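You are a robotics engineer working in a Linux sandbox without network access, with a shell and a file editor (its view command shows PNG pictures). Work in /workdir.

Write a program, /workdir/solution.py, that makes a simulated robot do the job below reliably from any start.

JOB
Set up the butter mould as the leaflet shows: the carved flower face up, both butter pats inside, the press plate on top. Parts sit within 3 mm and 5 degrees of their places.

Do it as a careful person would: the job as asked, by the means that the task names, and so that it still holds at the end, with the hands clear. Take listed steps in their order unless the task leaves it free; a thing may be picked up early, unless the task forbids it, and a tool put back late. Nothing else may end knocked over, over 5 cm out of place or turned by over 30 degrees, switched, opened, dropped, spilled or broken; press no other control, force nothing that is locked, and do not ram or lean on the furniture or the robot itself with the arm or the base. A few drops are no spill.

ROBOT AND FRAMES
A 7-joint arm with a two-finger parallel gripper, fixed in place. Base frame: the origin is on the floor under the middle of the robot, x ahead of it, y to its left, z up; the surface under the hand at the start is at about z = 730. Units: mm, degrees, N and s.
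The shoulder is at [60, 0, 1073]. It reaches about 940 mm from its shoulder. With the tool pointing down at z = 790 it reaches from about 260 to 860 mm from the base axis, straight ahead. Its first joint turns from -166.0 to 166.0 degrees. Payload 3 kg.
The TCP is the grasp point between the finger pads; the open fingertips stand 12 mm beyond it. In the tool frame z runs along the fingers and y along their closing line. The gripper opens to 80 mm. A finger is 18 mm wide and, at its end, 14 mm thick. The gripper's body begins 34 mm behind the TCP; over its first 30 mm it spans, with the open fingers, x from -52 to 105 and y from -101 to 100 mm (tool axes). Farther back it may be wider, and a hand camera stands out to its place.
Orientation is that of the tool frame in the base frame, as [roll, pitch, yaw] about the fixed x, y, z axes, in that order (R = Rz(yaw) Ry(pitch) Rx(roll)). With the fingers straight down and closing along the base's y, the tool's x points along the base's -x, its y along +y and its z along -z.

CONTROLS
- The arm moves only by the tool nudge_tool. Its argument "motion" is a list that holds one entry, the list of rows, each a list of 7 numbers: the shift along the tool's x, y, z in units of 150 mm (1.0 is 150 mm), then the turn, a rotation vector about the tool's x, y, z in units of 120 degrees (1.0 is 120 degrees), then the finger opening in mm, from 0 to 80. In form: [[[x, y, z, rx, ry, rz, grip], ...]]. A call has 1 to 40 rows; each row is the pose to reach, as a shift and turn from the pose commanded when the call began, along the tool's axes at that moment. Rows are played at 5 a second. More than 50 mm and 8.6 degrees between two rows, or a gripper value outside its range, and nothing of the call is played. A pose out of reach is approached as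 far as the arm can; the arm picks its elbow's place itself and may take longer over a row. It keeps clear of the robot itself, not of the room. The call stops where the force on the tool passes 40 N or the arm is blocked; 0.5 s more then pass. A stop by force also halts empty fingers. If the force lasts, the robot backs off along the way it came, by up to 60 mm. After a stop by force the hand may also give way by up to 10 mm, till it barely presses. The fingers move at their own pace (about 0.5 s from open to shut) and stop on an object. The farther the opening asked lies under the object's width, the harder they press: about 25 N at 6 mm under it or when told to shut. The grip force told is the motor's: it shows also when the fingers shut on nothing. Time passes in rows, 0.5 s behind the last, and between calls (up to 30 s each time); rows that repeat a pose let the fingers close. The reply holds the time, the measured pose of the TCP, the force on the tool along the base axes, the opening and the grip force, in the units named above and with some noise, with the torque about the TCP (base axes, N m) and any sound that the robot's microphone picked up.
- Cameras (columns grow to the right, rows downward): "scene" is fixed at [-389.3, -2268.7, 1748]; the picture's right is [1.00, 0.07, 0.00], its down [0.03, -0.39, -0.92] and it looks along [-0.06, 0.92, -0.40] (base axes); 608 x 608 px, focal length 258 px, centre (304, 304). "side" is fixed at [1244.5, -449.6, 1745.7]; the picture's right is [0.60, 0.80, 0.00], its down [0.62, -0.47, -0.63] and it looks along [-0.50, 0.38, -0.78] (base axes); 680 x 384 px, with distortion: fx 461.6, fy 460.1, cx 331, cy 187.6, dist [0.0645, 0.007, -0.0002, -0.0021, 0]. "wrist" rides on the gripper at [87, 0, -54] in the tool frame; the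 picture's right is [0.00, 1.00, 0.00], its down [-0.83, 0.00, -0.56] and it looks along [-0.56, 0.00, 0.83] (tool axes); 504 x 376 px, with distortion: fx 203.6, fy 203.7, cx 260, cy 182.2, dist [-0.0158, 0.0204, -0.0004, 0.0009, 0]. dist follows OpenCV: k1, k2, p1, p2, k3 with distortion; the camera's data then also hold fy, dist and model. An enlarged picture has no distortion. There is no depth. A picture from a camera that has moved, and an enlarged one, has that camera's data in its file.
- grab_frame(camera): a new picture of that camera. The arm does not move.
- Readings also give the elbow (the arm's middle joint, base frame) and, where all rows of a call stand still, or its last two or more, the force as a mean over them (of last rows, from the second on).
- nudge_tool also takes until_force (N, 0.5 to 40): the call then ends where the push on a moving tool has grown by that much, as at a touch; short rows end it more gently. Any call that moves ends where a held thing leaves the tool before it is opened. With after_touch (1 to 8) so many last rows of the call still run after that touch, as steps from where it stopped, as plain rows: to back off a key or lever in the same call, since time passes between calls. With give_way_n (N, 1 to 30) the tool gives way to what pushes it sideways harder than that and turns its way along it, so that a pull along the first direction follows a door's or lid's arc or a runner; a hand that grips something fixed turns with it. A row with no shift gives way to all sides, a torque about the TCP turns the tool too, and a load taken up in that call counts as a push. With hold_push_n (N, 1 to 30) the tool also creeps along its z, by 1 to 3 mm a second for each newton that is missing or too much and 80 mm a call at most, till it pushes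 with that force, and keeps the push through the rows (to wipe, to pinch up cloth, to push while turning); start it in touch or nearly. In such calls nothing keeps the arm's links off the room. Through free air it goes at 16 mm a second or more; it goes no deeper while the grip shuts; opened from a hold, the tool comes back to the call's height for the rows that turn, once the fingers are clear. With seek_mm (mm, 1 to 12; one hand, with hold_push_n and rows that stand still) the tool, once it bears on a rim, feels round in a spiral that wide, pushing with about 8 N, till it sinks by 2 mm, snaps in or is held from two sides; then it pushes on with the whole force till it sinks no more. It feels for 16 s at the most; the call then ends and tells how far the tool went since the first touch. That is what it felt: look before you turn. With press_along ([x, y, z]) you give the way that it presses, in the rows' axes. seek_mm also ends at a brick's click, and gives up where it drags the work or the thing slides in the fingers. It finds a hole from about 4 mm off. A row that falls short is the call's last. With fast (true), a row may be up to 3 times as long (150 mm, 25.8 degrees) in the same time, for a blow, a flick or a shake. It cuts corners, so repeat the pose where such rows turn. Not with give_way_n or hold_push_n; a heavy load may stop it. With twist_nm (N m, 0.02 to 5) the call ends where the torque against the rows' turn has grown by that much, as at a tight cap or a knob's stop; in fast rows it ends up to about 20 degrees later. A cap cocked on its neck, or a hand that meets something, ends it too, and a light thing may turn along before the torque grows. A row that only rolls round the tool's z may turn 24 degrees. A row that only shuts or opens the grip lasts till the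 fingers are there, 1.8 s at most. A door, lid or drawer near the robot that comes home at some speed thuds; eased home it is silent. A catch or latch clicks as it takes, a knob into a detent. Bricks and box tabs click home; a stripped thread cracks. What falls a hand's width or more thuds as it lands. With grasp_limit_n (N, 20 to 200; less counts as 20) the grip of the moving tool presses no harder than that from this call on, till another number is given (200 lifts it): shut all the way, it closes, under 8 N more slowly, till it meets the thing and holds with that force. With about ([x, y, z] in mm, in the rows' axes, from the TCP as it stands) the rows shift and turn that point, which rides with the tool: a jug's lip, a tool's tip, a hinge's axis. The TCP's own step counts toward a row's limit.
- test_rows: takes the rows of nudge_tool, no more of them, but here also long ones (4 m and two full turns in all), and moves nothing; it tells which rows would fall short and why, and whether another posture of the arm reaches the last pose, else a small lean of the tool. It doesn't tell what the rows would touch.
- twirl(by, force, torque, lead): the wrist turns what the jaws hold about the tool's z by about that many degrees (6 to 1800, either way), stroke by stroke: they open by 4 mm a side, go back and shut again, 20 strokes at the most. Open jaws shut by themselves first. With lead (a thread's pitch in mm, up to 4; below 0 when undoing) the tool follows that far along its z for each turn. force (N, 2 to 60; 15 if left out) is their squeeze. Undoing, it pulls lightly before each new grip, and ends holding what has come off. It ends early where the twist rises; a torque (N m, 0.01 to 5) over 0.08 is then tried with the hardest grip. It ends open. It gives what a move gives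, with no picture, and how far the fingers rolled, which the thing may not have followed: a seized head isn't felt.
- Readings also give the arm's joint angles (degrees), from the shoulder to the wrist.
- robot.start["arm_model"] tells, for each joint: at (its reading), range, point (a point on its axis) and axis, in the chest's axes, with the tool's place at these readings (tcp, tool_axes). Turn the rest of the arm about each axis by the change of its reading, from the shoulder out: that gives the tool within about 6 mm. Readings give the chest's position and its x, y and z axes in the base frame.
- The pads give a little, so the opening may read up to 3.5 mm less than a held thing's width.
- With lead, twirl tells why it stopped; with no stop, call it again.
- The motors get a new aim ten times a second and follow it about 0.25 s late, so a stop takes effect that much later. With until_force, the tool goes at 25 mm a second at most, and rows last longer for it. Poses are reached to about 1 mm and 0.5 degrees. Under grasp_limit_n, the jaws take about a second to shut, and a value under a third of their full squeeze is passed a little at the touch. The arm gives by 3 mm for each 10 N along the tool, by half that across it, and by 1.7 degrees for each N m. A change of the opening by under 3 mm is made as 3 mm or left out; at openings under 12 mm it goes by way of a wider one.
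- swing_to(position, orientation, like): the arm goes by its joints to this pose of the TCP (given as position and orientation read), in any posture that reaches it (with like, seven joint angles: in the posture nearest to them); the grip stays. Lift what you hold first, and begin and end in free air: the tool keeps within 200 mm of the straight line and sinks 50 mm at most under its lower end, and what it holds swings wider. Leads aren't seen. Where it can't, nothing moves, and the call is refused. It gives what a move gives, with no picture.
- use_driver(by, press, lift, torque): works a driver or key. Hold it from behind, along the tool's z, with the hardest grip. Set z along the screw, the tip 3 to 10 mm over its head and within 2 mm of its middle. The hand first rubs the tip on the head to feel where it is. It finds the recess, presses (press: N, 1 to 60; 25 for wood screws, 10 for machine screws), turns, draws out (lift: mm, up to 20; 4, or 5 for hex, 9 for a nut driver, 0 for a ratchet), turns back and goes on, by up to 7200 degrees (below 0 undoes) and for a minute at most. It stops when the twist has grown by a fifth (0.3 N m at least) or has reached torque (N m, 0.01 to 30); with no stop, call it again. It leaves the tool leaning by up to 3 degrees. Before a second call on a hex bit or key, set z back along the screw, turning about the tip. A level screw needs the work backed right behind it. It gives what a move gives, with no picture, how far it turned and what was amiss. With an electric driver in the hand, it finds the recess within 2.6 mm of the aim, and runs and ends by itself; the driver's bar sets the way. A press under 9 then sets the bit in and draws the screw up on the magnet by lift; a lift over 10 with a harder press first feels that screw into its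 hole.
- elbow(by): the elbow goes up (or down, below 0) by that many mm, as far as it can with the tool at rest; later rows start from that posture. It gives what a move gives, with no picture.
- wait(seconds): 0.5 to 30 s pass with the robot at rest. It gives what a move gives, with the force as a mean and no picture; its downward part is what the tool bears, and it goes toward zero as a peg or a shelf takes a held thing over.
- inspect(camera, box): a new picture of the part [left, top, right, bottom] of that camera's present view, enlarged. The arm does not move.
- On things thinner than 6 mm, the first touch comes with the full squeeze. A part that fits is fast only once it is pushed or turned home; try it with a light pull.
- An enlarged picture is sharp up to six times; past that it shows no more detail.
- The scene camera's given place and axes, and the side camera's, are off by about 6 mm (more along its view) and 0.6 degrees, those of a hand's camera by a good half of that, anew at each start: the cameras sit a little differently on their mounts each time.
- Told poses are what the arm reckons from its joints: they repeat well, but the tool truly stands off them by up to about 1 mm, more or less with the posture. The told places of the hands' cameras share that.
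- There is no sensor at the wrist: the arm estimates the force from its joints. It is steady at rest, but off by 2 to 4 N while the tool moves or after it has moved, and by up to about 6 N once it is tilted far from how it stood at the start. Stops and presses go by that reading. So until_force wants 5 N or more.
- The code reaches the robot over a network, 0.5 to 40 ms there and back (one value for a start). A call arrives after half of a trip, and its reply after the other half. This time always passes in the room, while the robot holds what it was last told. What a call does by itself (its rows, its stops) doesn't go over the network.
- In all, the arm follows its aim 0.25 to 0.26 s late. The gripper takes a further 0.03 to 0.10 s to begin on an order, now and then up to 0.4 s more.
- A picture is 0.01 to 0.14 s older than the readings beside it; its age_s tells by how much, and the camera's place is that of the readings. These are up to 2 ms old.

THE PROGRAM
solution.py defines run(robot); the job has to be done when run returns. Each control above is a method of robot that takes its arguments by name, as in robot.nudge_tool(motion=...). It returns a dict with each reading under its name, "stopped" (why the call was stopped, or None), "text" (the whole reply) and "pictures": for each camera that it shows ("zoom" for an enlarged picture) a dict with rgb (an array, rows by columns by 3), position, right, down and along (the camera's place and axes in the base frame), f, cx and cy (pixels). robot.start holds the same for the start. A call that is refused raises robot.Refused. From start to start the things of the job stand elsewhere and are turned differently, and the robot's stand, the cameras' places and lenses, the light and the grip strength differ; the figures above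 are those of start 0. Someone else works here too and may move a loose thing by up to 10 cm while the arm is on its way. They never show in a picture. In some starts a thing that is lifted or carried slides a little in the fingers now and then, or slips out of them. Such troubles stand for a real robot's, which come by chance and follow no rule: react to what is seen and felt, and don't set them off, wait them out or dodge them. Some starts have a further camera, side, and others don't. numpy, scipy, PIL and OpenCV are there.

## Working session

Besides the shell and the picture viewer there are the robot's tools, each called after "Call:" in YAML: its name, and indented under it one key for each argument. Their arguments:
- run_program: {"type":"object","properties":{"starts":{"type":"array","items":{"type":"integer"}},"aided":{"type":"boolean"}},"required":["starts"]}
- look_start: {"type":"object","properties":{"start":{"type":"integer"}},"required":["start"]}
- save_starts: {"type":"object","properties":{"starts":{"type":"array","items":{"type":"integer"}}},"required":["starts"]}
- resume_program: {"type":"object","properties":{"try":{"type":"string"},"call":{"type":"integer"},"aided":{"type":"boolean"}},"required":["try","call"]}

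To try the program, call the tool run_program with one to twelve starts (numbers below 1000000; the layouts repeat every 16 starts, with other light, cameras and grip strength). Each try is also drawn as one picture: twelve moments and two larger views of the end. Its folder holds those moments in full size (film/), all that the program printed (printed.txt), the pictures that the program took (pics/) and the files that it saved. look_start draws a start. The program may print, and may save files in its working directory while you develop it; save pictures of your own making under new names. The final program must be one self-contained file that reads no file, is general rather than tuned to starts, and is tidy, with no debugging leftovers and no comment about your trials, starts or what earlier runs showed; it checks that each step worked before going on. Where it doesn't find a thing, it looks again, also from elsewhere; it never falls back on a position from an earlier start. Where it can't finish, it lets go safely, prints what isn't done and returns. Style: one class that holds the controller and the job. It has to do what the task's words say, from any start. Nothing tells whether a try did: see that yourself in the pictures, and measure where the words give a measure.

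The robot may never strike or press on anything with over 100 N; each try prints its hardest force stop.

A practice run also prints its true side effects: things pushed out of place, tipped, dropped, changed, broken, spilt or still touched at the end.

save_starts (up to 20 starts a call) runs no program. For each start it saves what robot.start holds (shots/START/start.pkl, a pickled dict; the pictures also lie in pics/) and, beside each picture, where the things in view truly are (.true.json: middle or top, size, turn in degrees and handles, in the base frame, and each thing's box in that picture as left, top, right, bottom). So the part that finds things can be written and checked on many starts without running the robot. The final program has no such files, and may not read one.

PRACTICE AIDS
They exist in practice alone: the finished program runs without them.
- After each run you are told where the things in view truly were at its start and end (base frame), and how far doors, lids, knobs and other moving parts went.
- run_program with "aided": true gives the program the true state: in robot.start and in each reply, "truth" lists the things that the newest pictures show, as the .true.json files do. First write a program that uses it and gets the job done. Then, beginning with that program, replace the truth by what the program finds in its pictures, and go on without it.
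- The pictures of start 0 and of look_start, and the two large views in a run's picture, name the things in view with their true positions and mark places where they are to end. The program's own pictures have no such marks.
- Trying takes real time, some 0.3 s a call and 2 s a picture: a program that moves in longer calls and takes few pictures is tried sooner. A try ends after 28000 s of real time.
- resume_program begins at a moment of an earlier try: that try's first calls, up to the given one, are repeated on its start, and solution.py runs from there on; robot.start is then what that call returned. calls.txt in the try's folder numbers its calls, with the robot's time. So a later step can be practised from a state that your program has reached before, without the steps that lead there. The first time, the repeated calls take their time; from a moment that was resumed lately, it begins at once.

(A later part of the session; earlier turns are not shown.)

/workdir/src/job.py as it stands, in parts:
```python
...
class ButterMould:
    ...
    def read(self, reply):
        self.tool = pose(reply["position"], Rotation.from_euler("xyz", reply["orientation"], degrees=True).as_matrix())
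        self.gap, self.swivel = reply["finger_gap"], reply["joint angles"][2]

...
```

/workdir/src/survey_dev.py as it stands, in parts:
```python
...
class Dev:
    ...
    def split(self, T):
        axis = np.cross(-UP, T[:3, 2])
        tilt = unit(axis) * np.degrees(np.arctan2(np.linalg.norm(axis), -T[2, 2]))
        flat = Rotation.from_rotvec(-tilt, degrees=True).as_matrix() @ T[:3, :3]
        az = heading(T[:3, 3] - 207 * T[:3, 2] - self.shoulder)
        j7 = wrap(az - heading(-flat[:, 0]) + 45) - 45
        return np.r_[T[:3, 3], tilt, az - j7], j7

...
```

```bash
cd /workdir && python3 - <<'E'
import glob,re
for f in sorted(glob.glob('runs/0[3-4]*/log.txt')):
    L=open(f).read().split('\n')
    for i,l in enumerate(L):
        if l.startswith('> slide'):
            kind=l.split()[2]; out=[]
            for m in L[i+1:i+30]:
                if m.startswith(('< slide','! slide')): break
                g=re.match(r'\s+play (\d+) ([a-z ]*)\[.*? ([-\d.]+) *\] err \[.*? ([-\d.]+) *\] .*F=\[.*, (.*?)\] str=(\d+).*\] (.*)',m)
                if g: out.append(f"{g[1]}{g[2].replace(' ','')}:z{float(g[3]):.1f}/e{float(g[4]):.1f}/F{g[5]}{'!' if 'limit' in m else '*' if g[7].strip() else ''}")
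            k=[j for j,o in enumerate(out) if 'ph' in o]
            if k: print(f.split('/')[1],kind,*out[max(k[0]-2,0):k[0]+3])
E
```

```text
031_start25 pat 4:z142.8/e-0.1/F2.2 8u:z101.0/e-0.6/F1.2 6ph:z96.9/e3.7/F5.3 2ph:z97.2/e-0.3/F3.7 4:z115.0/e2.0/F-1.3
032_start27 flower 4:z69.4/e-0.4/F0.0 7u:z30.2/e-0.0/F-0.3 6ph:z28.1/e2.2/F7.0 7ph:z28.2/e1.6/F6.9 4:z41.8/e6.8/F-0.1
032_start28 pat 4:z142.9/e0.0/F0.7 8u:z100.0/e0.5/F0.2 6ph:z98.3/e2.1/F5.2 2ph:z98.3/e1.4/F5.5 4:z116.6/e2.7/F0.0
032_start29 pat 4:z142.3/e-0.2/F1.6 8u:z100.0/e0.5/F2.0 6ph:z97.9/e2.4/F4.2 2ph:z98.0/e1.6/F4.1 4:z115.9/e3.2/F0.9
032_start29 pat 4:z142.2/e0.1/F1.1 8u:z100.6/e-0.1/F2.0 6ph:z97.6/e2.9/F6.2 2ph:z97.5/e0.1/F5.2 4:z116.4/e1.2/F0.9
032_start30 flower 4:z70.2/e-0.3/F0.9 7u:z31.4/e-0.2/F0.6 6ph:z29.1/e2.3/F8.0 13ph:z29.3/e1.4/F7.4 12ph:z29.4/e1.1/F7.6
032_start30 pat 4:z141.9/e0.1/F1.3 8u:z100.8/e-0.3/F1.4 6ph:z98.1/e2.5/F4.5 3ph:z98.4/e-0.3/F5.1 4:z116.7/e1.5/F0.2
033_start31 pat 4:z142.0/e-0.3/F1.7 8u:z100.6/e-0.1/F0.6 6ph:z97.8/e2.7/F5.2 2ph:z97.8/e0.0/F4.6 4:z116.3/e1.5/F0.9
033_start32 pat 4:z140.8/e0.2/F-1.1 7u:z100.3/e0.2/F-0.6 6ph:z97.3/e3.2/F3.4 2ph:z97.2/e0.1/F5.0 4:z113.3/e4.0/F-1.2
034_start33 pat 4:z144.3/e-0.1/F1.8 8u:z100.7/e-0.2/F1.2 6ph:z98.2/e2.4/F4.8 2ph:z97.9/e2.0/F4.3 4:z116.2/e3.1/F1.2
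034_start34 pat 4:z141.9/e-0.1/F0.8 8u:z100.6/e-0.1/F0.6 6ph:z97.6/e2.9/F5.2 2ph:z97.5/e0.1/F5.0 4:z115.7/e1.9/F-0.4
035_start100 flower 4:z69.3/e-0.0/F1.1 7u:z31.0/e-0.3/F2.0 6ph:z28.9/e2.1/F7.6 12ph:z28.1/e1.8/F7.4 11ph:z27.8/e0.5/F7.5
035_start100 pat 4:z141.9/e-0.1/F-0.2 8u:z100.3/e0.2/F1.3 6ph:z97.4/e3.0/F4.5 2ph:z97.6/e-0.2/F4.8 4:z115.2/e2.3/F-1.2
035_start101 flower 4:z69.4/e-0.1/F0.3 8u:z28.7/e0.1/F0.4 6ph:z25.8/e3.0/F8.5 9ph:z26.0/e-0.3/F5.1 4:z42.6/e3.2/F-1.0
035_start101 flower 4:z69.0/e0.2/F1.9 7u:z28.5/e0.3/F1.1 6ph:z25.9/e2.8/F7.3 9ph:z25.8/e0.0/F8.6 4:z41.2/e4.6/F-0.9
035_start101 pat 4:z142.0/e-0.5/F1.1 8u:z100.8/e-0.3/F1.2 6ph:z97.3/e3.3/F4.6 2ph:z97.1/e0.2/F5.2 4:z115.0/e2.2/F0.5
035_start102 pat 4:z142.1/e-0.2/F-0.4 8u:z101.1/e-0.6/F-0.6 6ph:z98.7/e2.0/F3.8 2ph:z98.5/e1.6/F3.0 4:z116.4/e3.2/F-1.8
035_start103 pat 4:z142.4/e-0.2/F-2.3 8u:z101.0/e-0.5/F-2.5 6ph:z98.1/e2.5/F5.4 2ph:z98.2/e-0.1/F4.6 4:z114.5/e3.6/F-2.3
035_start104 pat 4:z142.2/e-0.0/F0.6 8u:z100.8/e-0.3/F0.7 6ph:z97.5/e3.0/F5.1 2ph:z97.9/e-0.3/F5.7 4:z115.8/e1.9/F-0.4
035_start104 pat 4:z142.0/e0.2/F1.6 8u:z100.7/e-0.2/F1.1 6ph:z98.8/e1.7/F5.0 2ph:z98.6/e1.4/F5.4 4:z116.8/e2.8/F0.3
035_start106 flower 4:z69.1/e0.2/F2.0 7u:z29.0/e-0.2/F0.0 6ph:z26.9/e2.0/F7.0 9ph:z26.6/e1.6/F8.3 4:z42.1/e4.5/F0.4
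035_start107 flower 4:z69.6/e-0.2/F2.4 7u:z30.8/e-0.0/F0.9 6ph:z28.9/e2.0/F6.5 7ph:z28.5/e1.9/F8.4 4:z44.3/e5.0/F-0.4
038_start3012 flower 4:z70.5/e-0.5/F0.1 7u:z31.2/e0.1/F0.1 6ph:z29.0/e2.3/F7.6 5ph:z29.2/e1.8/F8.0 4:z42.7/e5.5/F-1.8
038_start3012 pat 4:z142.5/e0.1/F1.0 8u:z101.1/e-0.6/F0.5 6ph:z98.3/e2.3/F4.3 2ph:z98.1/e1.9/F4.2 4:z115.0/e4.4/F-2.4
038_start3013 flower 4:z69.6/e0.1/F1.2 7u:z29.3/e0.1/F0.2 6ph:z27.0/e2.3/F6.9 9ph:z26.9/e0.2/F8.3 4:z42.6/e4.4/F0.3
038_start3013 flower 4:z69.7/e0.1/F-0.8 7u:z29.6/e-0.2/F0.5 6ph:z26.9/e2.5/F7.6 9ph:z26.9/e0.1/F6.3 4:z43.1/e3.9/F1.0
038_start3013 flower 4:z69.7/e0.1/F0.4 7u:z28.7/e0.7/F0.5 6ph:z26.9/e2.3/F7.6 9ph:z27.1/e1.5/F7.0 4:z43.2/e4.9/F-0.4
038_start3013 flower 4:z69.5/e0.3/F0.4 7u:z29.4/e-0.0/F1.8 6ph:z26.8/e2.6/F7.1 9ph:z26.8/e0.0/F8.8 4:z42.4/e4.4/F0.3
038_start3013 flower 4:z69.7/e0.1/F0.6 7u:z29.2/e0.2/F-0.4 6ph:z26.8/e2.5/F1.0!
038_start3013 flower 4:z69.1/e-0.4/F0.6 8u:z28.9/e-0.8/F1.8 6ph:z25.6/e2.7/F7.8 9ph:z25.6/e0.0/F7.5 4:z41.4/e4.2/F-0.1
038_start3013 flower 4:z68.6/e-0.1/F-0.4 7u:z27.9/e0.2/F0.2 6ph:z25.4/e2.6/F8.2 9ph:z25.8/e-0.4/F7.4 4:z41.3/e4.2/F0.5
038_start3013 flower 4:z69.0/e-0.3/F0.2 8u:z27.9/e0.2/F0.4 6ph:z25.5/e2.5/F8.3 9ph:z25.8/e-0.3/F6.7 4:z41.4/e4.2/F0.3
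038_start3013 flower 4:z68.4/e0.1/F1.1 7u:z28.1/e-0.0/F1.7 6ph:z25.6/e2.5/F7.8 9ph:z25.7/e-0.1/F5.8 4:z40.8/e4.8/F-1.5
038_start3018 flower 4:z68.7/e-0.4/F0.5 8u:z27.4/e0.3/F-0.3 6ph:z25.8/e1.8/F7.9 9ph:z25.9/e1.3/F7.7 4:z40.4/e5.5/F0.9
042_start4003 pat 4:z143.0/e-0.0/F0.3 8u:z101.0/e-0.5/F1.9 6ph:z98.1/e2.5/F4.3 3ph:z97.7/e0.4/F5.1 4:z115.4/e2.6/F0.3
042_start4004 flower 4:z69.8/e-0.2/F1.7 7u:z30.6/e0.3/F1.2 6ph:z28.9/e1.9/F5.9 5ph:z29.0/e1.6/F10.4 4:z44.1/e5.4/F-0.6
042_start4005 flower 4:z69.4/e-0.3/F0.4 8u:z28.1/e0.4/F-0.5 6ph:z26.4/e2.0/F8.4 9ph:z26.4/e1.4/F7.8 4:z41.1/e6.3/F-0.4
042_start4005 flower 4:z69.0/e-0.1/F0.2 7u:z28.4/e0.1/F-0.8 6ph:z26.3/e2.2/F7.8 7ph:z26.6/e1.1/F8.8 4:z40.6/e6.8/F-0.5
042_start4010 flower 4:z69.1/e-0.2/F0.1 8u:z28.2/e0.1/F-0.2 6ph:z26.7/e1.6/F6.9 9ph:z27.0/e1.0/F7.5 4:z41.8/e5.2/F-1.3
042_start4011 flower 4:z68.7/e-0.2/F1.5 7u:z30.6/e-0.8/F-0.8 6ph:z27.3/e2.7/F8.3 7ph:z27.4/e0.7/F8.2 4:z42.4/e4.2/F0.4
042_start4014 flower 4:z68.8/e0.0/F-1.1 7u:z30.3/e-0.2/F-0.8 6ph:z28.1/e2.0/F-1.1!
042_start4014 flower 4:z68.7/e-0.2/F-1.0 7u:z29.6/e0.2/F-1.1 6ph:z27.8/e2.0/F7.8 13ph:z27.5/e1.9/F7.6 12ph:z27.5/e0.9/F5.7
045_start4019 pat 4:z141.7/e0.1/F0.9 8u:z100.4/e0.1/F0.9 6ph:z96.2/e4.3/F3.1 2ph:z96.3/e-0.1/F3.4 4:z113.6/e2.6/F-4.3
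045_start4021 flower 8u:z27.9/e0.1/F1.6 5u:z25.9/e-2.4/F5.3 6ph:z25.9/e-1.7/F8.8 9ph:z26.0/e-1.3/F8.6 4:z42.1/e3.0/F1.4
045_start4021 flower 7u:z27.8/e0.3/F1.0 5u:z26.1/e-2.5/F0.9* 6ph:z25.9/e0.1/F8.4 7ph:z26.0/e-0.0/F10.0 4:z40.3/e5.7/F1.4
045_start4021 pat 4:z141.6/e-0.1/F1.2 8u:z100.2/e0.3/F1.6 6ph:z97.3/e3.1/F5.4 2ph:z97.4/e-0.1/F4.9 4:z115.2/e2.1/F0.9
045_start4026 flower 8u:z27.3/e0.2/F1.4 5u:z25.9/e-2.9/F1.6* 6ph:z25.8/e0.1/F8.2 9ph:z26.2/e-0.1/F9.2 4:z40.0/e6.2/F0.7
045_start4030 flower 7u:z30.0/e0.4/F-0.6 5u:z28.3/e-2.4/F-0.5* 6ph:z28.1/e0.2/F7.6 13ph:z27.9/e0.6/F6.5 12ph:z27.5/e0.0/F7.6
```

```bash
cd /workdir && cp solution.py old/solution_052.py && cat > solution.py <<'E'
import numpy as np


def run(robot):
    rng = np.random.default_rng(0)
    home = robot.start["position"][2]
    state = dict(z=home)
    def go(steps, **k):
        r = robot.nudge_tool(motion=[[[0, 0, float(s) / 150, 0, 0, 0, 50.0] for s in steps]], **k)
        state["z"] = r["position"][2]
        return r
    def note(r):
        return f"z{r['position'][2] - home:.1f}/F{r['contact_force'][2]}" + ("!" if "limit" in str(r["stopped"]) else "*" if r["stopped"] else "")
    hits = {}
    for i in range(90):
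        way = ("none", "touch", "preload")[i % 3]
        out = []
        depth = 4.5 + rng.uniform(-0.6, 0.6)
        rows = [*np.linspace(0, depth, 6)[1:], depth]
        if way == "touch":
            out.append(go(rows, until_force=5))
        if way == "preload":
            out.append(go(rows))
        out.append(go([0] * 7, hold_push_n=8, press_along=[0, 0, 1]))
        hits[way] = hits.get(way, 0) + any("limit" in str(r["stopped"]) for r in out)
        print(way, *map(note, out))
        go([-4, -8, -8])
        go([state["z"] - home] * 3)
    print(hits)
E
```

```text
(no output)
```

Call:
resume_program:
  try: "052_start6014"
  call: 64

```text
start 6014: the program ran to its end; ended at 602 s after 330 calls; force stops 2, the hardest at 40 N; side effects: none; picture: runs/053_start6014/film.png
truly, at the start (base frame, mm): carved flower plate middle [511.0, 657.0, 747.0], turned 138.0 degrees; grooved side board middle [242.0, 800.0, 780.0], turned -45.0 degrees; dark end board middle [125.0, 773.0, 775.0], turned -45.0 degrees; red clamp middle [573.0, 346.0, 766.0], turned -45.0 degrees; butter pat middle [466.0, 351.0, 761.0], turned 144.0 degrees; grooved side board middle [281.0, 840.0, 780.0], turned -45.0 degrees; dark end board middle [165.0, 733.0, 775.0], turned -45.0 degrees; red clamp middle [608.0, 311.0, 766.0], turned -45.0 degrees; butter pat middle [535.0, 465.0, 761.0], turned -70.0 degrees; knobbed press plate middle [764.0, 431.0, 767.0], turned -159.0 degrees
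truly, at the end (base frame, mm): carved flower plate middle [529.0, 674.0, 747.0], turned 139.0 degrees; grooved side board middle [242.0, 801.0, 780.0], turned -45.0 degrees; dark end board middle [126.0, 773.0, 775.0], turned -45.0 degrees; red clamp middle [573.0, 347.0, 766.0], turned -45.0 degrees; butter pat middle [467.0, 352.0, 761.0], turned 144.0 degrees; grooved side board middle [282.0, 841.0, 780.0], turned -45.0 degrees; dark end board middle [165.0, 734.0, 775.0], turned -45.0 degrees; red clamp middle [609.0, 312.0, 766.0], turned -45.0 degrees; butter pat middle [536.0, 465.0, 761.0], turned -70.0 degrees; knobbed press plate middle [764.0, 432.0, 767.0], turned -159.0 degrees; butter mould leaflet middle [605.0, 773.0, 863.0], turned -45.0 degrees; butter mould sole middle [397.0, 595.0, 758.0], turned -45.0 degrees; blue work board middle [404.0, 602.0, 743.0], turned -45.0 degrees; breakfast tray middle [484.0, 272.0, 580.0], turned -45.0 degrees
none z-2.1/F11.8
touch z-2.4/F1.2 z-2.2/F5.6
preload z-2.2/F0.7 z-2.3/F5.1
none z-2.2/F6.9
touch z-2.0/F0.2* z-2.2/F13.9
preload z-2.5/F1.4 z-2.3/F5.7
none z-2.2/F6.2
touch z-2.3/F1.5 z-2.3/F4.5
preload z-2.0/F2.9 z-2.3/F5.9
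none z-2.2/F6.3
touch z-2.2/F2.4* z-2.2/F5.2
preload z-2.2/F0.4 z-2.2/F12.4
none z-2.4/F5.4
touch z-2.1/F2.0 z-2.1/F7.1
preload z-2.4/F0.7 z-2.4/F11.7
none z-2.2/F12.5
touch z-2.2/F-0.1* z-2.4/F8.0
preload z-2.3/F2.9 z-2.1/F-1.8!
none z-2.1/F5.7
touch z-2.1/F0.7* z-2.1/F13.5
preload z-2.4/F1.1 z-2.2/F4.9
none z-2.3/F6.3
touch z-2.4/F2.8 z-2.4/F7.3
preload z-2.4/F1.6 z-2.4/F10.6
none z-2.1/F7.6
touch z-2.0/F-1.5* z-2.1/F4.9
preload z-2.4/F3.0 z-2.4/F5.2
none z-2.3/F6.9
touch z-2.3/F2.6 z-2.3/F6.6
preload z-2.0/F3.7 z-2.3/F11.5
none z-2.4/F6.6
touch z-2.1/F0.5* z-2.2/F5.8
preload z-2.3/F1.9 z-2.2/F12.9
none z-2.3/F7.0
touch z-2.1/F-1.2* z-2.4/F6.7
preload z-2.3/F2.2 z-2.2/F5.3
none z-2.2/F7.7
touch z-2.1/F0.3* z-2.5/F6.8
preload z-2.4/F6.9 z-2.3/F9.2
none z-2.2/F5.5
touch z-2.0/F-0.2* z-2.2/F5.4
preload z-2.1/F0.7 z-1.9/F-1.5!
none z-2.2/F5.7
touch z-2.3/F0.3 z-2.6/F6.0
preload z-2.2/F1.6 z-2.2/F6.3
none z-2.2/F9.5
touch z-2.2/F1.5 z-2.2/F8.1
preload z-2.2/F9.0 z-2.2/F6.5
none z-2.3/F6.4
touch z-2.0/F-1.1* z-2.3/F7.6
preload z-2.3/F2.6 z-2.3/F11.7
none z-2.4/F6.6
touch z-2.2/F1.9* z-2.2/F5.2
preload z-2.4/F1.1 z-2.2/F5.1
none z-2.1/F6.1
touch z-2.1/F-1.5* z-2.2/F12.5
preload z-2.3/F2.4 z-2.2/F6.0
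none z-2.2/F7.3
touch z-2.2/F-0.2 z-2.3/F5.9
preload z-2.1/F2.0 z-2.4/F6.5
none z-2.1/F9.2
touch z-2.0/F0.1* z-2.3/F6.3
preload z-2.3/F2.2 z-2.2/F7.3
none z-2.2/F14.5
touch z-2.0/F0.8* z-2.1/F12.8
preload z-2.4/F1.9 z-2.2/F10.5
none z-2.2/F5.0
touch z-2.0/F-0.2* z-2.3/F10.3
preload z-2.2/F4.2 z-2.4/F4.1
none z-2.4/F13.2
touch z-2.1/F-2.1* z-2.2/F4.3
preload z-2.4/F2.3 z-2.2/F5.0
none z-2.3/F6.4
touch z-2.3/F-0.9* z-2.1/F5.8
preload z-2.5/F2.0 z-2.2/F7.3
none z-2.1/F6.2
touch z-2.4/F1.6 z-2.1/F9.0
preload z-2.4/F4.3 z-2.3/F6.1
none z-2.1/F7.2
touch z-2.4/F0.4 z-2.4/F8.2
preload z-2.1/F2.0 z-2.4/F7.8
none z-2.2/F12.5
touch z-2.2/F2.7 z-2.4/F6.8
preload z-2.3/F3.0 z-2.3/F7.3
none z-2.2/F6.1
touch z-2.2/F-0.4* z-2.4/F6.6
preload z-2.3/F1.2 z-2.3/F7.6
none z-2.1/F4.0
touch z-2.3/F1.8 z-2.3/F6.8
preload z-2.1/F0.2 z-2.1/F5.7
{'none': 0, 'touch': 0, 'preload': 2}
```

```bash
cd /workdir && cp old/solution_052.py solution.py && cmp solution.py runs/052_start6015/solution.py && echo same && wc -l solution.py && python3 -c "import ast;ast.parse(open('solution.py').read())" && cat tmp/judge.py && cat tmp/sheet.py
```

```text
same
1918 solution.py
import sys,numpy as np
SEATS={'f':([(0,0)],777),'s':([(0,34),(0,-34)],798),'e':([(59,0),(-59,0)],803),'c':([(83,0),(-83,0)],826),'b':([(26.5,0),(-26.5,0)],805),'p':([(0,0)],853)}
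def judge(line):
    name,*items=line.split(';'); sx,sy,sa=map(float,items[0].split()); r=np.exp(-1j*np.radians(sa)); worst=(0,''); ang=0; turns=[]
    for it in items[1:]:
        k,*v=it.split(); x,y,z,a=map(float,v); q=(x-sx+1j*(y-sy))*r
        d=min(np.hypot(abs(q-complex(*s)),z-SEATS[k][1]) for s in SEATS[k][0]); worst=max(worst,(round(float(d),1),k))
        ang=max(ang,abs((a-sa+90)%180-90))
        if k=='s': turns.append(abs((a-sa-(180 if q.imag>0 else 0)+180)%360-180)<5)
    print(name,'parts',len(items)-1,'worst mm',worst,'worst deg',ang,'grooves inward',all(turns))
for l in sys.stdin:
    if l.strip(): judge(l.strip())
import glob,cv2,sys,numpy as np
f=sorted(glob.glob(f'/workdir/runs/{sys.argv[1]}/pics/*_zoom.png'),key=lambda x:int(x.split('/')[-1].split('_')[0]))
f=[f[int(i)] for i in sys.argv[2:]]
ims=[cv2.putText(cv2.resize(cv2.imread(x),(256,192)),x.split('/')[-1][:3],(4,18),0,0.6,(0,255,255),2) for x in f]
ims+=[ims[0]*0]*(-len(ims)%5)
cv2.imwrite('/workdir/tmp/a.png',np.vstack([np.hstack(ims[i:i+5]) for i in range(0,len(ims),5)]))
```

```bash
cd /workdir && sed -n 1,700p solution.py
```

```text
"""Sets up the butter mould as the leaflet shows, guided by the wrist camera and by touch.

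Lengths are in mm and angles in degrees; poses are 4 x 4 matrices. A part's origin is the middle
of its underside. The mould's frame is the sole's: x along it, y towards the leaflet, z up.
A body is a record of a shape and its pose.
"""
from functools import lru_cache
from itertools import chain, permutations, product, zip_longest
from types import SimpleNamespace as Record

import cv2
import numpy as np
from numpy.linalg import inv as inverse
from scipy.ndimage import gaussian_filter1d, maximum_filter1d
from scipy.optimize import least_squares
from scipy.spatial.transform import Rotation

X, Y, Z = np.eye(3)
UP = Z
BOTH = (1, -1)


# ---------------------------------------------------------------- poses

def pose(position=(0, 0, 0), rotation=None):
    matrix = np.eye(4)
    matrix[:3, 3] = position
    if rotation is not None:
        matrix[:3, :3] = rotation
    return matrix


def shift(x=0.0, y=0.0, z=0.0):
    return pose((x, y, z))


def turn(axis, angle):
    return pose(rotation=Rotation.from_euler(axis, angle, degrees=True).as_matrix())


def carry(frame, points):
    return np.asarray(points, float) @ frame[:3, :3].T + frame[:3, 3]


def from_step(step):
    """The pose of a shift and a rotation vector, given as six numbers."""
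    return pose(step[:3], Rotation.from_rotvec(step[3:], degrees=True).as_matrix())


def to_step(frame):
    return np.r_[frame[:3, 3], Rotation.from_matrix(frame[:3, :3]).as_rotvec(degrees=True)]


def apart(first, second):
    """The distance and the angle between two poses."""
    return np.linalg.norm(to_step(inverse(first) @ second).reshape(2, 3), axis=1)


def unit(vectors):
    return vectors / np.maximum(np.linalg.norm(vectors, axis=-1, keepdims=True), 1e-9)


def dot(first, second):
    return (first * second).sum(-1, keepdims=True)


def heading(vectors):
    return np.degrees(np.arctan2(vectors[..., 1], vectors[..., 0]))


def wrap(angle):
    return (angle + 180) % 360 - 180


def upward_axis(place):
    """The axis of a frame that points up the most, with its sign."""
    axis = np.abs(place[2, :3]).argmax()
    return np.eye(3)[axis] * np.sign(place[2, axis])


def levelled(place, point, axis=None):
    """A frame turned about a point till one of its axes, by default the most upward, points straight up."""
    righting = Rotation.align_vectors([UP], [place[:3, :3] @ (upward_axis(place) if axis is None else axis)])[0]
    return pose(point, righting.as_matrix()) @ pose(-point) @ place


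def lattice(*axes):
    """All combinations of the given values, one to a row."""
    return np.stack(np.meshgrid(*axes, indexing="ij"), -1).reshape(-1, len(axes)).astype(float)


# ---------------------------------------------------------------- shapes made of boxes

def box(x0, x1, y0, y1, z0, z1):
    return np.sort(np.array([[x0, y0, z0], [x1, y1, z1]], float), axis=0)


def bounds_of(boxes):
    return np.array([boxes[:, 0].min(0), boxes[:, 1].max(0)])


def inside(points, boxes):
    return ((points[..., None, :] > boxes[:, 0]) & (points[..., None, :] < boxes[:, 1])).all(-1).any(-1)


def ray_spans(starts, rays, boxes):
    """How far along each ray it enters and leaves each box."""
    enter, leave = -np.inf, np.inf
    for axis in range(3):
        start, ray = starts[..., axis, None], rays[..., axis, None]
        first, second = ((boxes[:, end, axis] - start) / np.where(np.abs(ray) < 1e-9, 1e-9, ray) for end in (0, 1))
        enter, leave = np.maximum(enter, np.minimum(first, second)), np.minimum(leave, np.maximum(first, second))
    return enter, leave


def surface(boxes, spacing):
    """Points on the outer faces of a set of boxes, and the normals there."""
    points, normals = [], []
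    for corners, axis, end in product(boxes, range(3), range(2)):
        lines = [np.linspace(low, high, int(np.ceil((high - low) / spacing)) + 1) for low, high in corners.T]
        lines[axis] = corners[end, axis:axis + 1]
        points.append(lattice(*lines))
        normals.append(np.tile(np.eye(3)[axis] * (2 * end - 1), (len(points[-1]), 1)))
    points, normals = np.vstack(points), np.vstack(normals)
    outer = ~inside(points + 0.1 * normals, boxes + [[-0.01], [0.01]])
    return points[outer], normals[outer]


def outer_edges(grid, filled, bevel, spacing):
    """Points along the convex edges of a grid's filled cells: place, direction and both normals."""
    edges, axes = [], np.eye(3)
    for along in range(3):
        first, second = (along + 1) % 3, (along + 2) % 3
        padded = np.pad(filled.transpose(first, second, along), 1)
        for i, j, a, b in product(range(len(grid[first])), range(len(grid[second])), range(2), range(2)):
            around = padded[i:i + 2, j:j + 2]
            convex = around[a, b] & (around.sum((0, 1)) == 1)
            for low, high in grid[along][np.flatnonzero(np.diff(convex))].reshape(-1, 2):
                low, high = low + bevel + 0.5, high - bevel - 0.5
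                count = int(np.clip(round((high - low) / spacing), 3, 40))
                for at in low + (np.arange(count) + 0.5) / count * (high - low):
                    point = grid[first][i] * axes[first] + grid[second][j] * axes[second] + at * axes[along]
                    edges.append([point, axes[along], (1 - 2 * a) * axes[first], (1 - 2 * b) * axes[second]])
    return np.array(edges)


def make_shape(solid, cuts=(), extras=(), bevel=1.0, spacing=3.0):
    """The shape of a box less some cuts. Extras hide and collide, but give no edges to fit."""
    every = np.array([solid, *cuts])
    grid = [np.unique(every[:, :, axis]) for axis in range(3)]
    cells = np.stack(np.meshgrid(*[(line[1:] + line[:-1]) / 2 for line in grid], indexing="ij"), -1)
    filled = ~inside(cells, every[1:])
    boxes, left = [], filled.copy()
    while left.any():
        low = np.argwhere(left)[0]
        high = low + 1
        for axis, more in enumerate(np.eye(3, dtype=int)):
            while high[axis] < left.shape[axis] and filled[tuple(map(slice, low, high + more))].all():
                high += more
        left[tuple(map(slice, low, high))] = False
        boxes.append([[grid[axis][i] for axis, i in enumerate(end)] for end in (low, high)])
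    skin, normals = surface(np.array(boxes), 2 * spacing)
    boxes = np.array([*boxes, *extras])
    return Record(boxes=boxes, bevel=bevel, edges=outer_edges(grid, filled, bevel, spacing), skin=skin,
                  normals=normals, middle=solid.mean(0), bounds=bounds_of(boxes))


def joined(shapes, places):
    """One shape made of several that stand square to each other."""
    boxes, edges = [], []
    for shape, place in zip(shapes, places):
        boxes.append(np.sort(carry(place, shape.boxes), axis=1))
        if shape.bevel < 2:
            edges.append(shape.edges @ place[:3, :3].T + np.outer([1, 0, 0, 0], place[:3, 3]))
    boxes = np.vstack(boxes)
    return Record(boxes=boxes, bevel=0.6, edges=np.vstack(edges), middle=shapes[0].middle, bounds=bounds_of(boxes))


def corners_of(body):
    return carry(body.pose, lattice(*body.shape.bounds.T))


def middle_of(body):
    return carry(body.pose, body.shape.middle)


def distance_between(first, second):
    return np.linalg.norm(middle_of(first) - middle_of(second))


def resting(shape, rotation, foot):
    """The pose of a shape, so turned, with its middle over a point and its lowest corner level with that."""
    depth = ((shape.skin - shape.middle) @ rotation[2, :3]).min()
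    return pose(foot - depth * UP) @ rotation @ pose(-shape.middle)


# ---------------------------------------------------------------- the things of the job

TABLE_HEIGHT, BOARD_THICKNESS = 730.0, 10.0
WORK_BOARD = make_shape(box(-380, 380, -140, 140, -BOARD_THICKNESS, 0), spacing=20, bevel=0.3,
                        extras=[box(-325, -185, 3, 107, 0, 16), box(-343, -237, -99, -51, 0, 16)])
LEAFLET = make_shape(box(-210, 210, 0, 3, 0, 305), extras=[box(-210, 210, 3, 150, 0, 305)], bevel=0, spacing=6)
LEAFLET_ZONE = make_shape(box(-350, 350, -18, 160, 0, 320), spacing=100)
LEAFLET_PLACE = shift(0, 170, -BOARD_THICKNESS) @ turn("x", -30)
SOLE = make_shape(box(-125, 125, -65, 65, 0, 30), [box(-100.5, 100.5, 27.5 * s, 40.5 * s, 20, 30) for s in BOTH],
                  [box(28 * s, 36 * s, -4, 4, 30, 36) for s in BOTH], bevel=0.3, spacing=4)
KNOB_HEIGHT = 42.0
SHAPES = {
    "flower": make_shape(box(-53, 53, -27, 27, 0, 14)),
    "side": make_shape(box(-100, 100, -6, 6, 0, 76),
                       [box(74.5 * s, 91.5 * s, -6, 6, 64, 76) for s in BOTH]
                       + [box(53.5 * s, 64.5 * s, 1, 6, 0, 76) for s in BOTH]),
    "end": make_shape(box(-5, 5, -32.5, 32.5, 0, 66)),
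    "clamp": make_shape(box(-8, 8, -53, 53, 0, 52), [box(-8, 8, -41, 41, 0, 24)]),
    "pat": make_shape(box(-24.5, 24.5, -25, 25, 0, 42), bevel=5),
    "press": make_shape(box(-53, 53, -27, 27, 2, 16),
                        extras=[box(-45, 45, -19, 19, 0, 2), box(-8, 8, -8, 8, 16, 28), box(-16, 16, -16, 16, 28, 54)]),
}

# The range of tints of each thing's lit faces, less the sole's. Tints are differences of logarithms: hue (red and
# blue against green, which neither shade nor glare changes), paleness (blue against red) and light (green).
COLOURS = {
    "flower": box(-0.19, -0.06, 0.16, 0.5, 0.35, 1.1),
    "side": box(-0.14, -0.04, 0.1, 0.45, 0.3, 1.1),
    "end": box(0.08, 0.18, -0.15, 0.35, -1.1, 0.2),
    "clamp": box(0.6, 1.15, -0.5, 0.2, -1.3, 0.1),
    "pat": box(-0.6, -0.38, -0.25, 0.15, 0.3, 1.2),
    "press": box(-0.16, -0.06, 0.12, 0.4, 0.25, 1.0),
    "knob": box(0.05, 0.2, 0.0, 0.4, -1.2, 0.1),
}
IN_SHADE = box(-0.1, 0.1, -0.3, 0.1, -2, 0.5)
PALE_WOOD = ("flower", "side", "press")

# The turns about its middle that leave a part as it was, and those that change it only a little.
SAME = {"flower": ["z"], "side": [], "end": ["z", "x", "y"], "clamp": ["z"], "pat": ["z", "x", "y"], "press": ["z"]}
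NEARLY_SAME = {"flower": [("x", 180)], "pat": [("z", 90)]}


def own_turns(kind, turns):
    """No turn, and the given ones about a part's middle."""
    middle = pose(SHAPES[kind].middle)
    return [np.eye(4), *(middle @ turn(*one) @ inverse(middle) for one in turns)]


def quarter_turned(end):
    """The pose of an end board, which is nearly square, with its width and height swapped."""
    return end.pose @ own_turns("end", [("x", 90)])[1]


def alike(kind):
    return own_turns(kind, [(axis, 180) for axis in SAME[kind]])


def upright(part):
    return any((part.pose @ turned)[2, 2] > 0.75 for turned in alike(part.kind))


def stance_of(part):
    """A turn that lays a part level and square, with the same side up as now."""
    return pose(rotation=Rotation.align_vectors([UP], [upward_axis(part.pose)])[0].as_matrix())


# ---------------------------------------------------------------- the hand

def hand_boxes(gap, lens):
    """The hand in the tool frame, for a finger opening and the camera's place."""
    half = gap / 2
    boxes = [box(-18, 18, -101, 101, -46, -34), box(-23, 23, -101, 101, -75, -46),
             box(-33, 33, -101, 101, -112, -75), box(-55, 55, -70, 70, -260, -112),
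             box(-52, -30, -16, 16, -82, -46), box(23, 80, -6, 6, -102, -68)]
    for s in BOTH:
        boxes += [box(-9, 9, s * half, s * (half + 14), -7, 12),
                  box(-10, 10, s * (half + 6), s * (half + 19), -15, -7),
                  box(-11, 11, s * (half + 10), s * (half + 25), -34, -15)]
    return np.array([*boxes, box(-13, 21, -13, 13, -30, 6) + lens])


# ---------------------------------------------------------------- fitting shapes to pictures

def project(view, points):
    seen = carry(inverse(view.camera), points)
    return view.centre + view.f * seen[..., :2] / np.maximum(seen[..., 2:], 1.0)


def sample(image, pixels):
    """The image's values at a 2-D array of pixels; zero outside the picture."""
    pixels = pixels.astype(np.float32)
    return cv2.remap(image, pixels[..., 0], pixels[..., 1], cv2.INTER_LINEAR)


def values_at(view, image, points):
    """An image's values at points that its view shows."""
    columns, rows = np.rint(project(view, points)).astype(int).T
    return image[rows, columns]


def likeness(tints, colour):
    """How well each tint fits a colour, from 0 to 1."""
    return np.exp(-0.5 * np.square((tints - np.clip(tints, *colour)) / (0.03, 0.06, 0.08)).sum(-1)).astype(np.float32)


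def visible(view, points, bodies):
    """Tells which points the view shows, given the bodies that may hide them."""
    pixels = project(view, points)
    shown = ((pixels > 6) & (pixels < np.array(view.image.shape[1::-1]) - 7)).all(1)
    for body in [*bodies, view.hand]:
        back = inverse(body.pose)
        eye, hidden = carry(back, view.camera[:3, 3]), np.flatnonzero(shown)
        for boxes in (body.shape.bounds[None], body.shape.boxes):
            if len(hidden):
                enter, leave = ray_spans(eye, carry(back, points[hidden]) - eye, boxes)
                hidden = hidden[((enter < leave) & (enter < 1) & (leave > 0)).any(1)]
        shown[hidden] = False
    return shown


def outline(view, shape, place, frame, bodies):
    """The edges of a shape that a view shows.

    For each edge point: its pixel, the outward normal there, how far it moves along that normal
    for a step of the shape in the given frame, the pixels per mm, and how much it counts.
    """
    corner, along, face1, face2 = shape.edges.transpose(1, 0, 2)
    outward = unit(face1 + face2)
    core = corner - shape.bevel * (face1 + face2)
    sight = unit(carry(inverse(place), view.camera[:3, 3]) - core)
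    facing = np.array([(sight * face1).sum(1), (sight * face2).sum(1)])
    rim = facing.min(0) < 0.05
    grazing = unit(np.cross(along, sight))
    grazing *= np.sign((grazing * outward).sum(1))[:, None]
    points = carry(place, core + shape.bevel * np.where(rim[:, None], grazing, outward))
    keep = (facing.max(0) > 0.08) & (np.abs((sight * along).sum(1)) < 0.97) & (rim | (shape.bevel < 2))
    keep[keep] = visible(view, carry(place, (corner + 0.5 * outward)[keep]),
                         [*bodies, Record(shape=shape, pose=place)])
    points, to_camera = points[keep], view.camera[:3, :3]
    seen = carry(inverse(view.camera), points)
    along = along[keep] @ place[:3, :3].T @ to_camera
    tangent = unit(along[:, :2] - seen[:, :2] / seen[:, 2:] * along[:, 2:])
    normal = np.c_[-tangent[:, 1], tangent[:, 0]]
    scale = view.f / seen[:, 2]
    pull = np.c_[normal, -(normal * seen[:, :2]).sum(1) / seen[:, 2]] @ to_camera.T * scale[:, None]
    sign = np.where((pull @ place[:3, :3] * outward[keep]).sum(1) < 0, -1.0, 1.0)[:, None]
    pull = sign * pull @ frame[:3, :3]
    slope = np.c_[pull, np.radians(np.cross(carry(inverse(frame), points), pull))]
    lit = ((np.array([face1, face2]) @ place[2, :3] > 0.6) & (facing > 0.08)).any(0)
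    return Record(view=view, pixels=project(view, points), normal=sign * normal, slope=slope, scale=scale,
< truncated lines 347-443 >
... place, bodies):
    """How far a body's outline moves in a view, in mm at the most, if the body takes another pose."""
    line = outline(view, body.shape, body.pose, body.pose, bodies)
    return np.abs(line.slope @ to_step(inverse(body.pose) @ place) / line.scale).max(initial=0)


def telling_edges(views, shape, places, bodies):
    """For each pair of poses, how much better the views bear out the edges that only the first of them has."""
    scores = np.zeros((len(places), len(places)))
    for view in views:
        lines = [outline(view, shape, place, place, bodies) for place in places]
        for (i, line), (j, other) in permutations(enumerate(lines), 2):
            if len(line.pixels) > 2:
                scale = np.maximum(line.scale, 1.3)[:, None]
                ways = (line.pixels[:, None] - other.pixels) / scale[..., None]
                shared = (np.abs(dot(ways, line.normal[:, None])[..., 0]) < 1.5) & (np.linalg.norm(ways, axis=-1) < 4)
                shared &= np.abs(line.normal @ other.normal.T) > 0.9
                met = (edge_strength(line, 8)[1] * (np.abs(np.arange(-8, 9)) <= scale)).max(1)
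                scores[i, j] += (line.weight * (met - 0.55))[~shared.any(1)].sum()
    return scores - scores.T


def fit_part(kind, views, expected, spread, bodies):
    """Fits a part near a pose. A side board is also turned the way that its notches and grooves show."""
    shape, frame = SHAPES[kind], pose(carry(expected, SHAPES[kind].middle))
    found = fit(views, shape, expected, spread, bodies, frame)
    if kind == "side":
        places = [found.pose @ turned for turned in own_turns(kind, [(axis, 180) for axis in "xyz"])]
        leads = telling_edges(views, shape, places, bodies).min(1)
        if leads[0] < -1:
            found = fit(views, shape, places[leads.argmax()], spread, bodies, frame)
    return found


def calibrate(views, sole):
    """The camera's true place on its mount and the sole's pose, from views of the sole from all round."""
    fits = [fit([view], SOLE, sole, (6, 6, 4, 0.5, 0.5, 1.5), [], sole) for view in views]
    fits = [(view, refine([view], SOLE, found.pose, found.pose, sole, (10, 10, 10, 3, 3, 3), []))
            for view, found in zip(views, fits) if found.support > 0.7]
    if len(fits) < 4:
        raise RuntimeError("the mould's sole could not be measured")
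    wobble = np.diag(np.square([0.3, 0.3, 0.3, 0.05, 0.05, 0.05]))
    weights = [np.linalg.cholesky(np.linalg.inv(4 * np.linalg.inv(found.information + 1e-3 * np.eye(6)) + wobble)).T
               for _, found in fits]

    def misfit(steps):
        mount, back = from_step(steps[:6]), inverse(sole @ from_step(steps[6:]))
        errors = [weight @ to_step(back @ view.told @ mount @ inverse(view.camera) @ found.pose)
                  for weight, (view, found) in zip(weights, fits)]
        height = sole[2, 3] + steps[8] - TABLE_HEIGHT - BOARD_THICKNESS
        return np.concatenate([*errors, steps[:6] / [4, 4, 4, 0.4, 0.4, 0.4], steps[9:11] / 0.05, [height / 2]])

    steps = least_squares(misfit, np.zeros(12), loss="soft_l1", f_scale=2).x
    return from_step(steps[:6]), sole @ from_step(steps[6:])


# ---------------------------------------------------------------- finding things

def find_work_board(view):
    """The best match for the blue work board in a view, and the share of it that matches."""
    cell, level = 5.0, TABLE_HEIGHT + BOARD_THICKNESS
    line = np.arange(-1200, 1200, cell)
    pixels = project(view, lattice(line, line, [level])).reshape(len(line), -1, 2)
    tint = view.tints[..., 1]
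    fingers = carry(view.hand.pose, lattice([11], (-60, -56, 56, 60), range(-32, -16, 2)))
    blue = np.clip((tint - np.median(values_at(view, tint, fingers)) - 0.12) / 0.15, 0, 1).astype(np.float32)
    blue, other = sample(blue, pixels), sample(1 - blue, pixels)
    near = np.arange(-420, 421, cell)
    best = (-np.inf, None)
    for yaw in range(0, 180, 3):
        x, y, _ = np.abs(carry(turn("z", -yaw), lattice(near, near, [0]))).T.reshape(3, len(near), -1)
        kernel = np.select([(x < 125) & (y < 65), (x < 380) & (y < 140), (x < 405) & (y < 175)], [-0.5, 1, -0.6])
        score = (cv2.filter2D(blue, -1, kernel, borderType=cv2.BORDER_CONSTANT)
                 - 0.3 * cv2.filter2D(other, -1, kernel.clip(0), borderType=cv2.BORDER_CONSTANT))
        if score.max() > best[0]:
            middle = line[list(np.unravel_index(score.argmax(), score.shape))]
            facing_away = abs(wrap(yaw + 90 - heading(middle))) < 90
            best = score.max(), shift(*middle, level) @ turn("z", yaw if facing_away else yaw - 180)
    return best[1], best[0] * cell ** 2 / (760 * 280)


def camera_pose(picture):
    axes = Rotation.from_matrix(np.array([picture["right"], picture["down"], picture["along"]]).T)
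    return pose(picture["position"], axes.as_matrix())


def upward_tints(views, body, bodies):
    """The colours of a body's upward faces, for each view that shows them."""
    shape = body.shape
    points = shape.skin + 0.3 * shape.normals
    within = inside(shape.skin - 4 * shape.normals, shape.boxes + [[0.5], [-0.5]])
    points = carry(body.pose, points[within & (shape.normals @ body.pose[2, :3] > 0.6)])
    tints = [values_at(view, view.tints, points[visible(view, points, [*bodies, body])]) for view in views]
    return [some for some in tints if len(some) > 3]


def carving_agrees(views, body, bodies):
    """Whether the flower shows on the side of the plate that should carry it, and not on the other."""
    verdicts = []
    for view, (height, outward) in product(views, ((14.3, 1), (-0.3, -1))):
        points = carry(body.pose, lattice(range(-20, 21, 2), range(-20, 21, 2), [height]))
        shown = visible(view, points, [*bodies, body])
        if shown.mean() > 0.5 and outward * unit(view.camera[:3, 3] - points[0]) @ body.pose[:3, 2] > 0.35:
            light = values_at(view, view.tints[..., 2], points[shown])
            verdicts.append(((light < np.percentile(light, 70) - 0.25).mean() > 0.08) == (outward > 0))
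    return 2 * sum(verdicts) >= len(verdicts)


def grain_agrees(view, body, bodies):
    """Whether the grain of an end board runs along its width, as it should, as far as a view shows its face."""
    sight = unit(carry(inverse(body.pose), view.camera[:3, 3]) - body.shape.middle)
    across = np.arange(-27.5, 28, 0.5)
    points = carry(body.pose, body.shape.middle + lattice([5.3 * np.sign(sight[0])], across, across))
    shown = visible(view, points, bodies).reshape(len(across), -1).astype(np.float32)
    light = np.log(sample(view.image, project(view, points).reshape(*shown.shape, 2)).sum(-1) + 10)
    stripes = []
    for picture, hidden in ((light, 1 - shown), (light.T, 1 - shown.T)):
        slopes = np.ma.array(gaussian_filter1d(picture, 2, order=1), mask=cv2.dilate(hidden, np.ones((9, 9))))
        lines = np.ma.median(slopes, axis=0)[slopes.count(0) > 30].compressed()
        stripes.append(np.median(np.abs(lines - np.median(lines))) if len(lines) > 25 else np.nan)
    return not (abs(sight[0]) > 0.5 and stripes[1] > stripes[0])


def knob_match(views, place, bodies):
    """How well the colours fit a knob on a plate at a pose, from 0 to 1."""
    points = carry(place, lattice((-7, 0, 7), (-7, 0, 7), (KNOB_HEIGHT - 4, KNOB_HEIGHT + 4)))
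    tints = np.vstack([values_at(view, view.tints, points[visible(view, points, bodies)]) for view in views])
    return likeness(tints, COLOURS["knob"]).sum() / max(len(tints), 1)


def marks_agree(kind, views, body, bodies):
    """Tells the two plates apart, and the flower plate's two faces, by knob and carving."""
    if kind != "flower":
        return kind != "press" or knob_match(views, body.pose, bodies) > 0.25
    level = [body.pose @ turned for turned in own_turns(kind, NEARLY_SAME[kind]) if (body.pose @ turned)[2, 2] > 0.9]
    return carving_agrees(views, body, bodies) and all(knob_match(views, place, bodies) < 0.4 for place in level)


def colour_match(kind, views, body, bodies):
    """How well the colours at a body's place fit a kind of part, from 0 to 1."""
    return max((likeness(some, COLOURS[kind]).mean() for some in upward_tints(views, body, bodies)), default=0.0)


def add_depth(view, bodies):
    """Notes in a view which point of the known bodies or the table each pixel should show, and its depth."""
    size, eye = view.image.shape[:2], view.camera[:3, 3]
    rays = (lattice(*map(range, size))[:, ::-1] - view.centre) / view.f @ view.camera[:3, :2].T + view.camera[:3, 2]
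    rays = rays.reshape(*size, 3).astype(np.float32)
    sparse = rays[::2, ::2]
    depth = (eye[2] - TABLE_HEIGHT) / np.maximum(-sparse[..., 2], 0.05)
    for body in [*bodies, view.hand]:
        back = inverse(body.pose)
        start, ways = carry(back, eye), sparse @ back[:3, :3].T
        near = np.less(*ray_spans(start, ways, body.shape.bounds[None]))[..., 0]
        enter, leave = ray_spans(start, ways[near], body.shape.boxes)
        depth[near] = np.minimum(depth[near], np.where((enter < leave) & (enter > 0), enter, np.inf).min(1))
    view.depth = cv2.resize(depth.astype(np.float32), size[::-1], interpolation=cv2.INTER_NEAREST)
    view.points = eye + view.depth[..., None] * rays


def depth_of(view, points):
    return (points - view.camera[:3, 3]) @ view.camera[:3, 2]


def evidence(kind, view, earlier):
    """For each pixel, from -1 to 1, whether it shows a part of a kind that is not yet known.

    That is told by colour, and by what has changed wherever an earlier view shows the same surface.
    """
    like = likeness(view.tints, COLOURS[kind])
    if kind in PALE_WOOD:
        window = np.ones([int(100 * view.f / (view.camera[2, 3] - TABLE_HEIGHT))] * 2, np.uint8)
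        like *= np.clip(cv2.morphologyEx(view.tints[..., 2], cv2.MORPH_TOPHAT, window) / 0.1 - 1.4, 0, 1)
    bare = (view.points[..., 2] < TABLE_HEIGHT + BOARD_THICKNESS + 5).astype(np.uint8)
    by_colour = (1.4 * like - 0.4) * cv2.erode(bare, np.ones((7, 7), np.uint8))
    if earlier is None:
        return by_colour
    pixels = project(earlier, view.points)
    same = np.abs(sample(earlier.depth, pixels) - depth_of(earlier, view.points)) < 6
    change = np.linalg.norm(view.tints - sample(earlier.tints, pixels), axis=-1)
    change = cv2.morphologyEx(np.clip(change / 0.15 - 0.8, 0, 1), cv2.MORPH_OPEN, np.ones((3, 3), np.uint8))
    return np.where(same, 1.7 * change * likeness(view.tints, COLOURS[kind] + IN_SHADE) - 0.7, by_colour)


def marked(view, image, points):
    """An image's values at a 2-D array of points; zero where its view can't show them."""
    pixels = project(view, points)
    return sample(image, pixels) * (depth_of(view, points) < sample(view.depth, pixels) + 3)


def coverage(shape, frames, views, maps):
    """How well a shape's silhouette covers maps of evidence, for each of many frames at its middle."""
    some = np.random.default_rng(0).choice(len(shape.skin), 100)
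    turns = frames[:, :3, :3].swapaxes(1, 2)
    points, normals = (shape.skin[some] - shape.middle) @ turns + frames[:, None, :3, 3], shape.normals[some] @ turns
    facing = (dot(normals, unit(view.camera[:3, 3] - points))[..., 0].clip(0) for view in views)
    return sum((share * marked(view, image, points)).mean(1) for share, view, image in zip(facing, views, maps))


def scattered(frames, count, spread, random):
    """Each of some frames, followed by frames that are shifted and turned from it at random, count in all."""
    steps = (random.normal(size=(len(frames), count, 6)) * spread * (np.arange(count) > 0)[:, None]).reshape(-1, 6)
    frames = frames.repeat(count, 0)
    frames[:, :3, :3] = Rotation.from_rotvec(steps[:, 3:], degrees=True).as_matrix() @ frames[:, :3, :3]
    frames[:, :3, 3] += steps[:, :3]
    return frames


def leaders(frames, scores, count):
    """The frames with the best scores, but only a third of them from about one place while others are left."""
    best = frames[np.argsort(-scores)[:1500]]
    near = np.linalg.norm(best[:, None, :3, 3] - best[:, :3, 3], axis=-1) < 45
    return best[np.argsort(np.tril(near, -1).sum(1) >= count / 3, kind="stable")[:count]]


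def silhouettes(shape, views, maps, board, fallen, random):
    """For each of a few places, poses in which a shape covers maps of evidence. It is upright unless fallen."""
    corners = lattice(*shape.bounds.T) - shape.middle
    low, high = (0, 135) if fallen else (shape.middle[2] - BOARD_THICKNESS, shape.middle[2])
    middles = carry(board, random.uniform((-540, -380, low), (600, 230, high), (400, 500, 3)))
    votes = sum(marked(view, cv2.blur(image, (7, 7)), middles).clip(-0.2) for view, image in zip(views, maps))
    odds = votes.clip(1e-3).ravel() ** 2
    frames = np.array([pose(middle) for middle in random.choice(middles.reshape(-1, 3), 1000, p=odds / odds.sum())])
    freedom = np.array([1, 1, 1, 2, 2, 2] if fallen else [1, 1, 0.2, 0, 0, 2])
    frames = scattered(frames, 16, freedom * (3, 3, 3, 60, 60, 60), random)
    scores = coverage(shape, frames, views, maps)
    for count, width in ((60, 9), (60, 7), (50, 5), (40, 4), (30, 3), (20, 2), (15, 1.5)):
        frames = scattered(leaders(frames, scores, count), 50, freedom * width, random)
        frames[:, 2, 3] = np.maximum(frames[:, 2, 3], TABLE_HEIGHT - 3 - (frames[:, 2, :3] @ corners.T).min(1))
        scores = coverage(shape, frames, views, maps)
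        best = scores.reshape(count, 50).argmax(1) + 50 * np.arange(count)
        frames, scores = frames[best], scores[best]
    frames, groups = frames[scores > max(0.03, scores.max() / 4)], []
    while len(frames):
        near = np.linalg.norm(frames[:, :3, 3] - frames[0, :3, 3], axis=1) < 45
        groups.append(scattered(frames[near], 10, freedom * (4, 4, 4, 6, 6, 12), random) @ pose(-shape.middle))
        frames = frames[~near]
    return groups


def shortlist(views, shape, guesses, spread, bodies):
    """The few poses, searched for round many guessed ones, whose outlines meet the most edges."""
    for keep in (5 + len(guesses) // 15, 3):
        tried = [search(views, shape, guess, pose(carry(guess, shape.middle)), np.array(spread, float), bodies,
                        (1200, 400, 300, 200)) for guess in guesses]
        guesses = [place for place, _ in sorted(tried, key=lambda trial: -trial[1])[:keep]]
    return guesses


def best_fit(kind, views, guesses, spread, bodies):
    """The best fit of a part near some poses or their near likenesses; None if none looks like the part."""
    found = []
    for guess, turned in product(guesses, own_turns(kind, NEARLY_SAME.get(kind, []))):
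        body = fit_part(kind, views, guess @ turned, spread, bodies)
        body.colour = colour_match(kind, views, body, bodies)
        body.score = body.support + 0.3 * body.colour - 0.3 * body.error
        vacant = all(distance_between(body, other) > 9 for other in bodies)
        if vacant and body.support > 0.6 and body.points > 30 and body.colour > 0.4:
```

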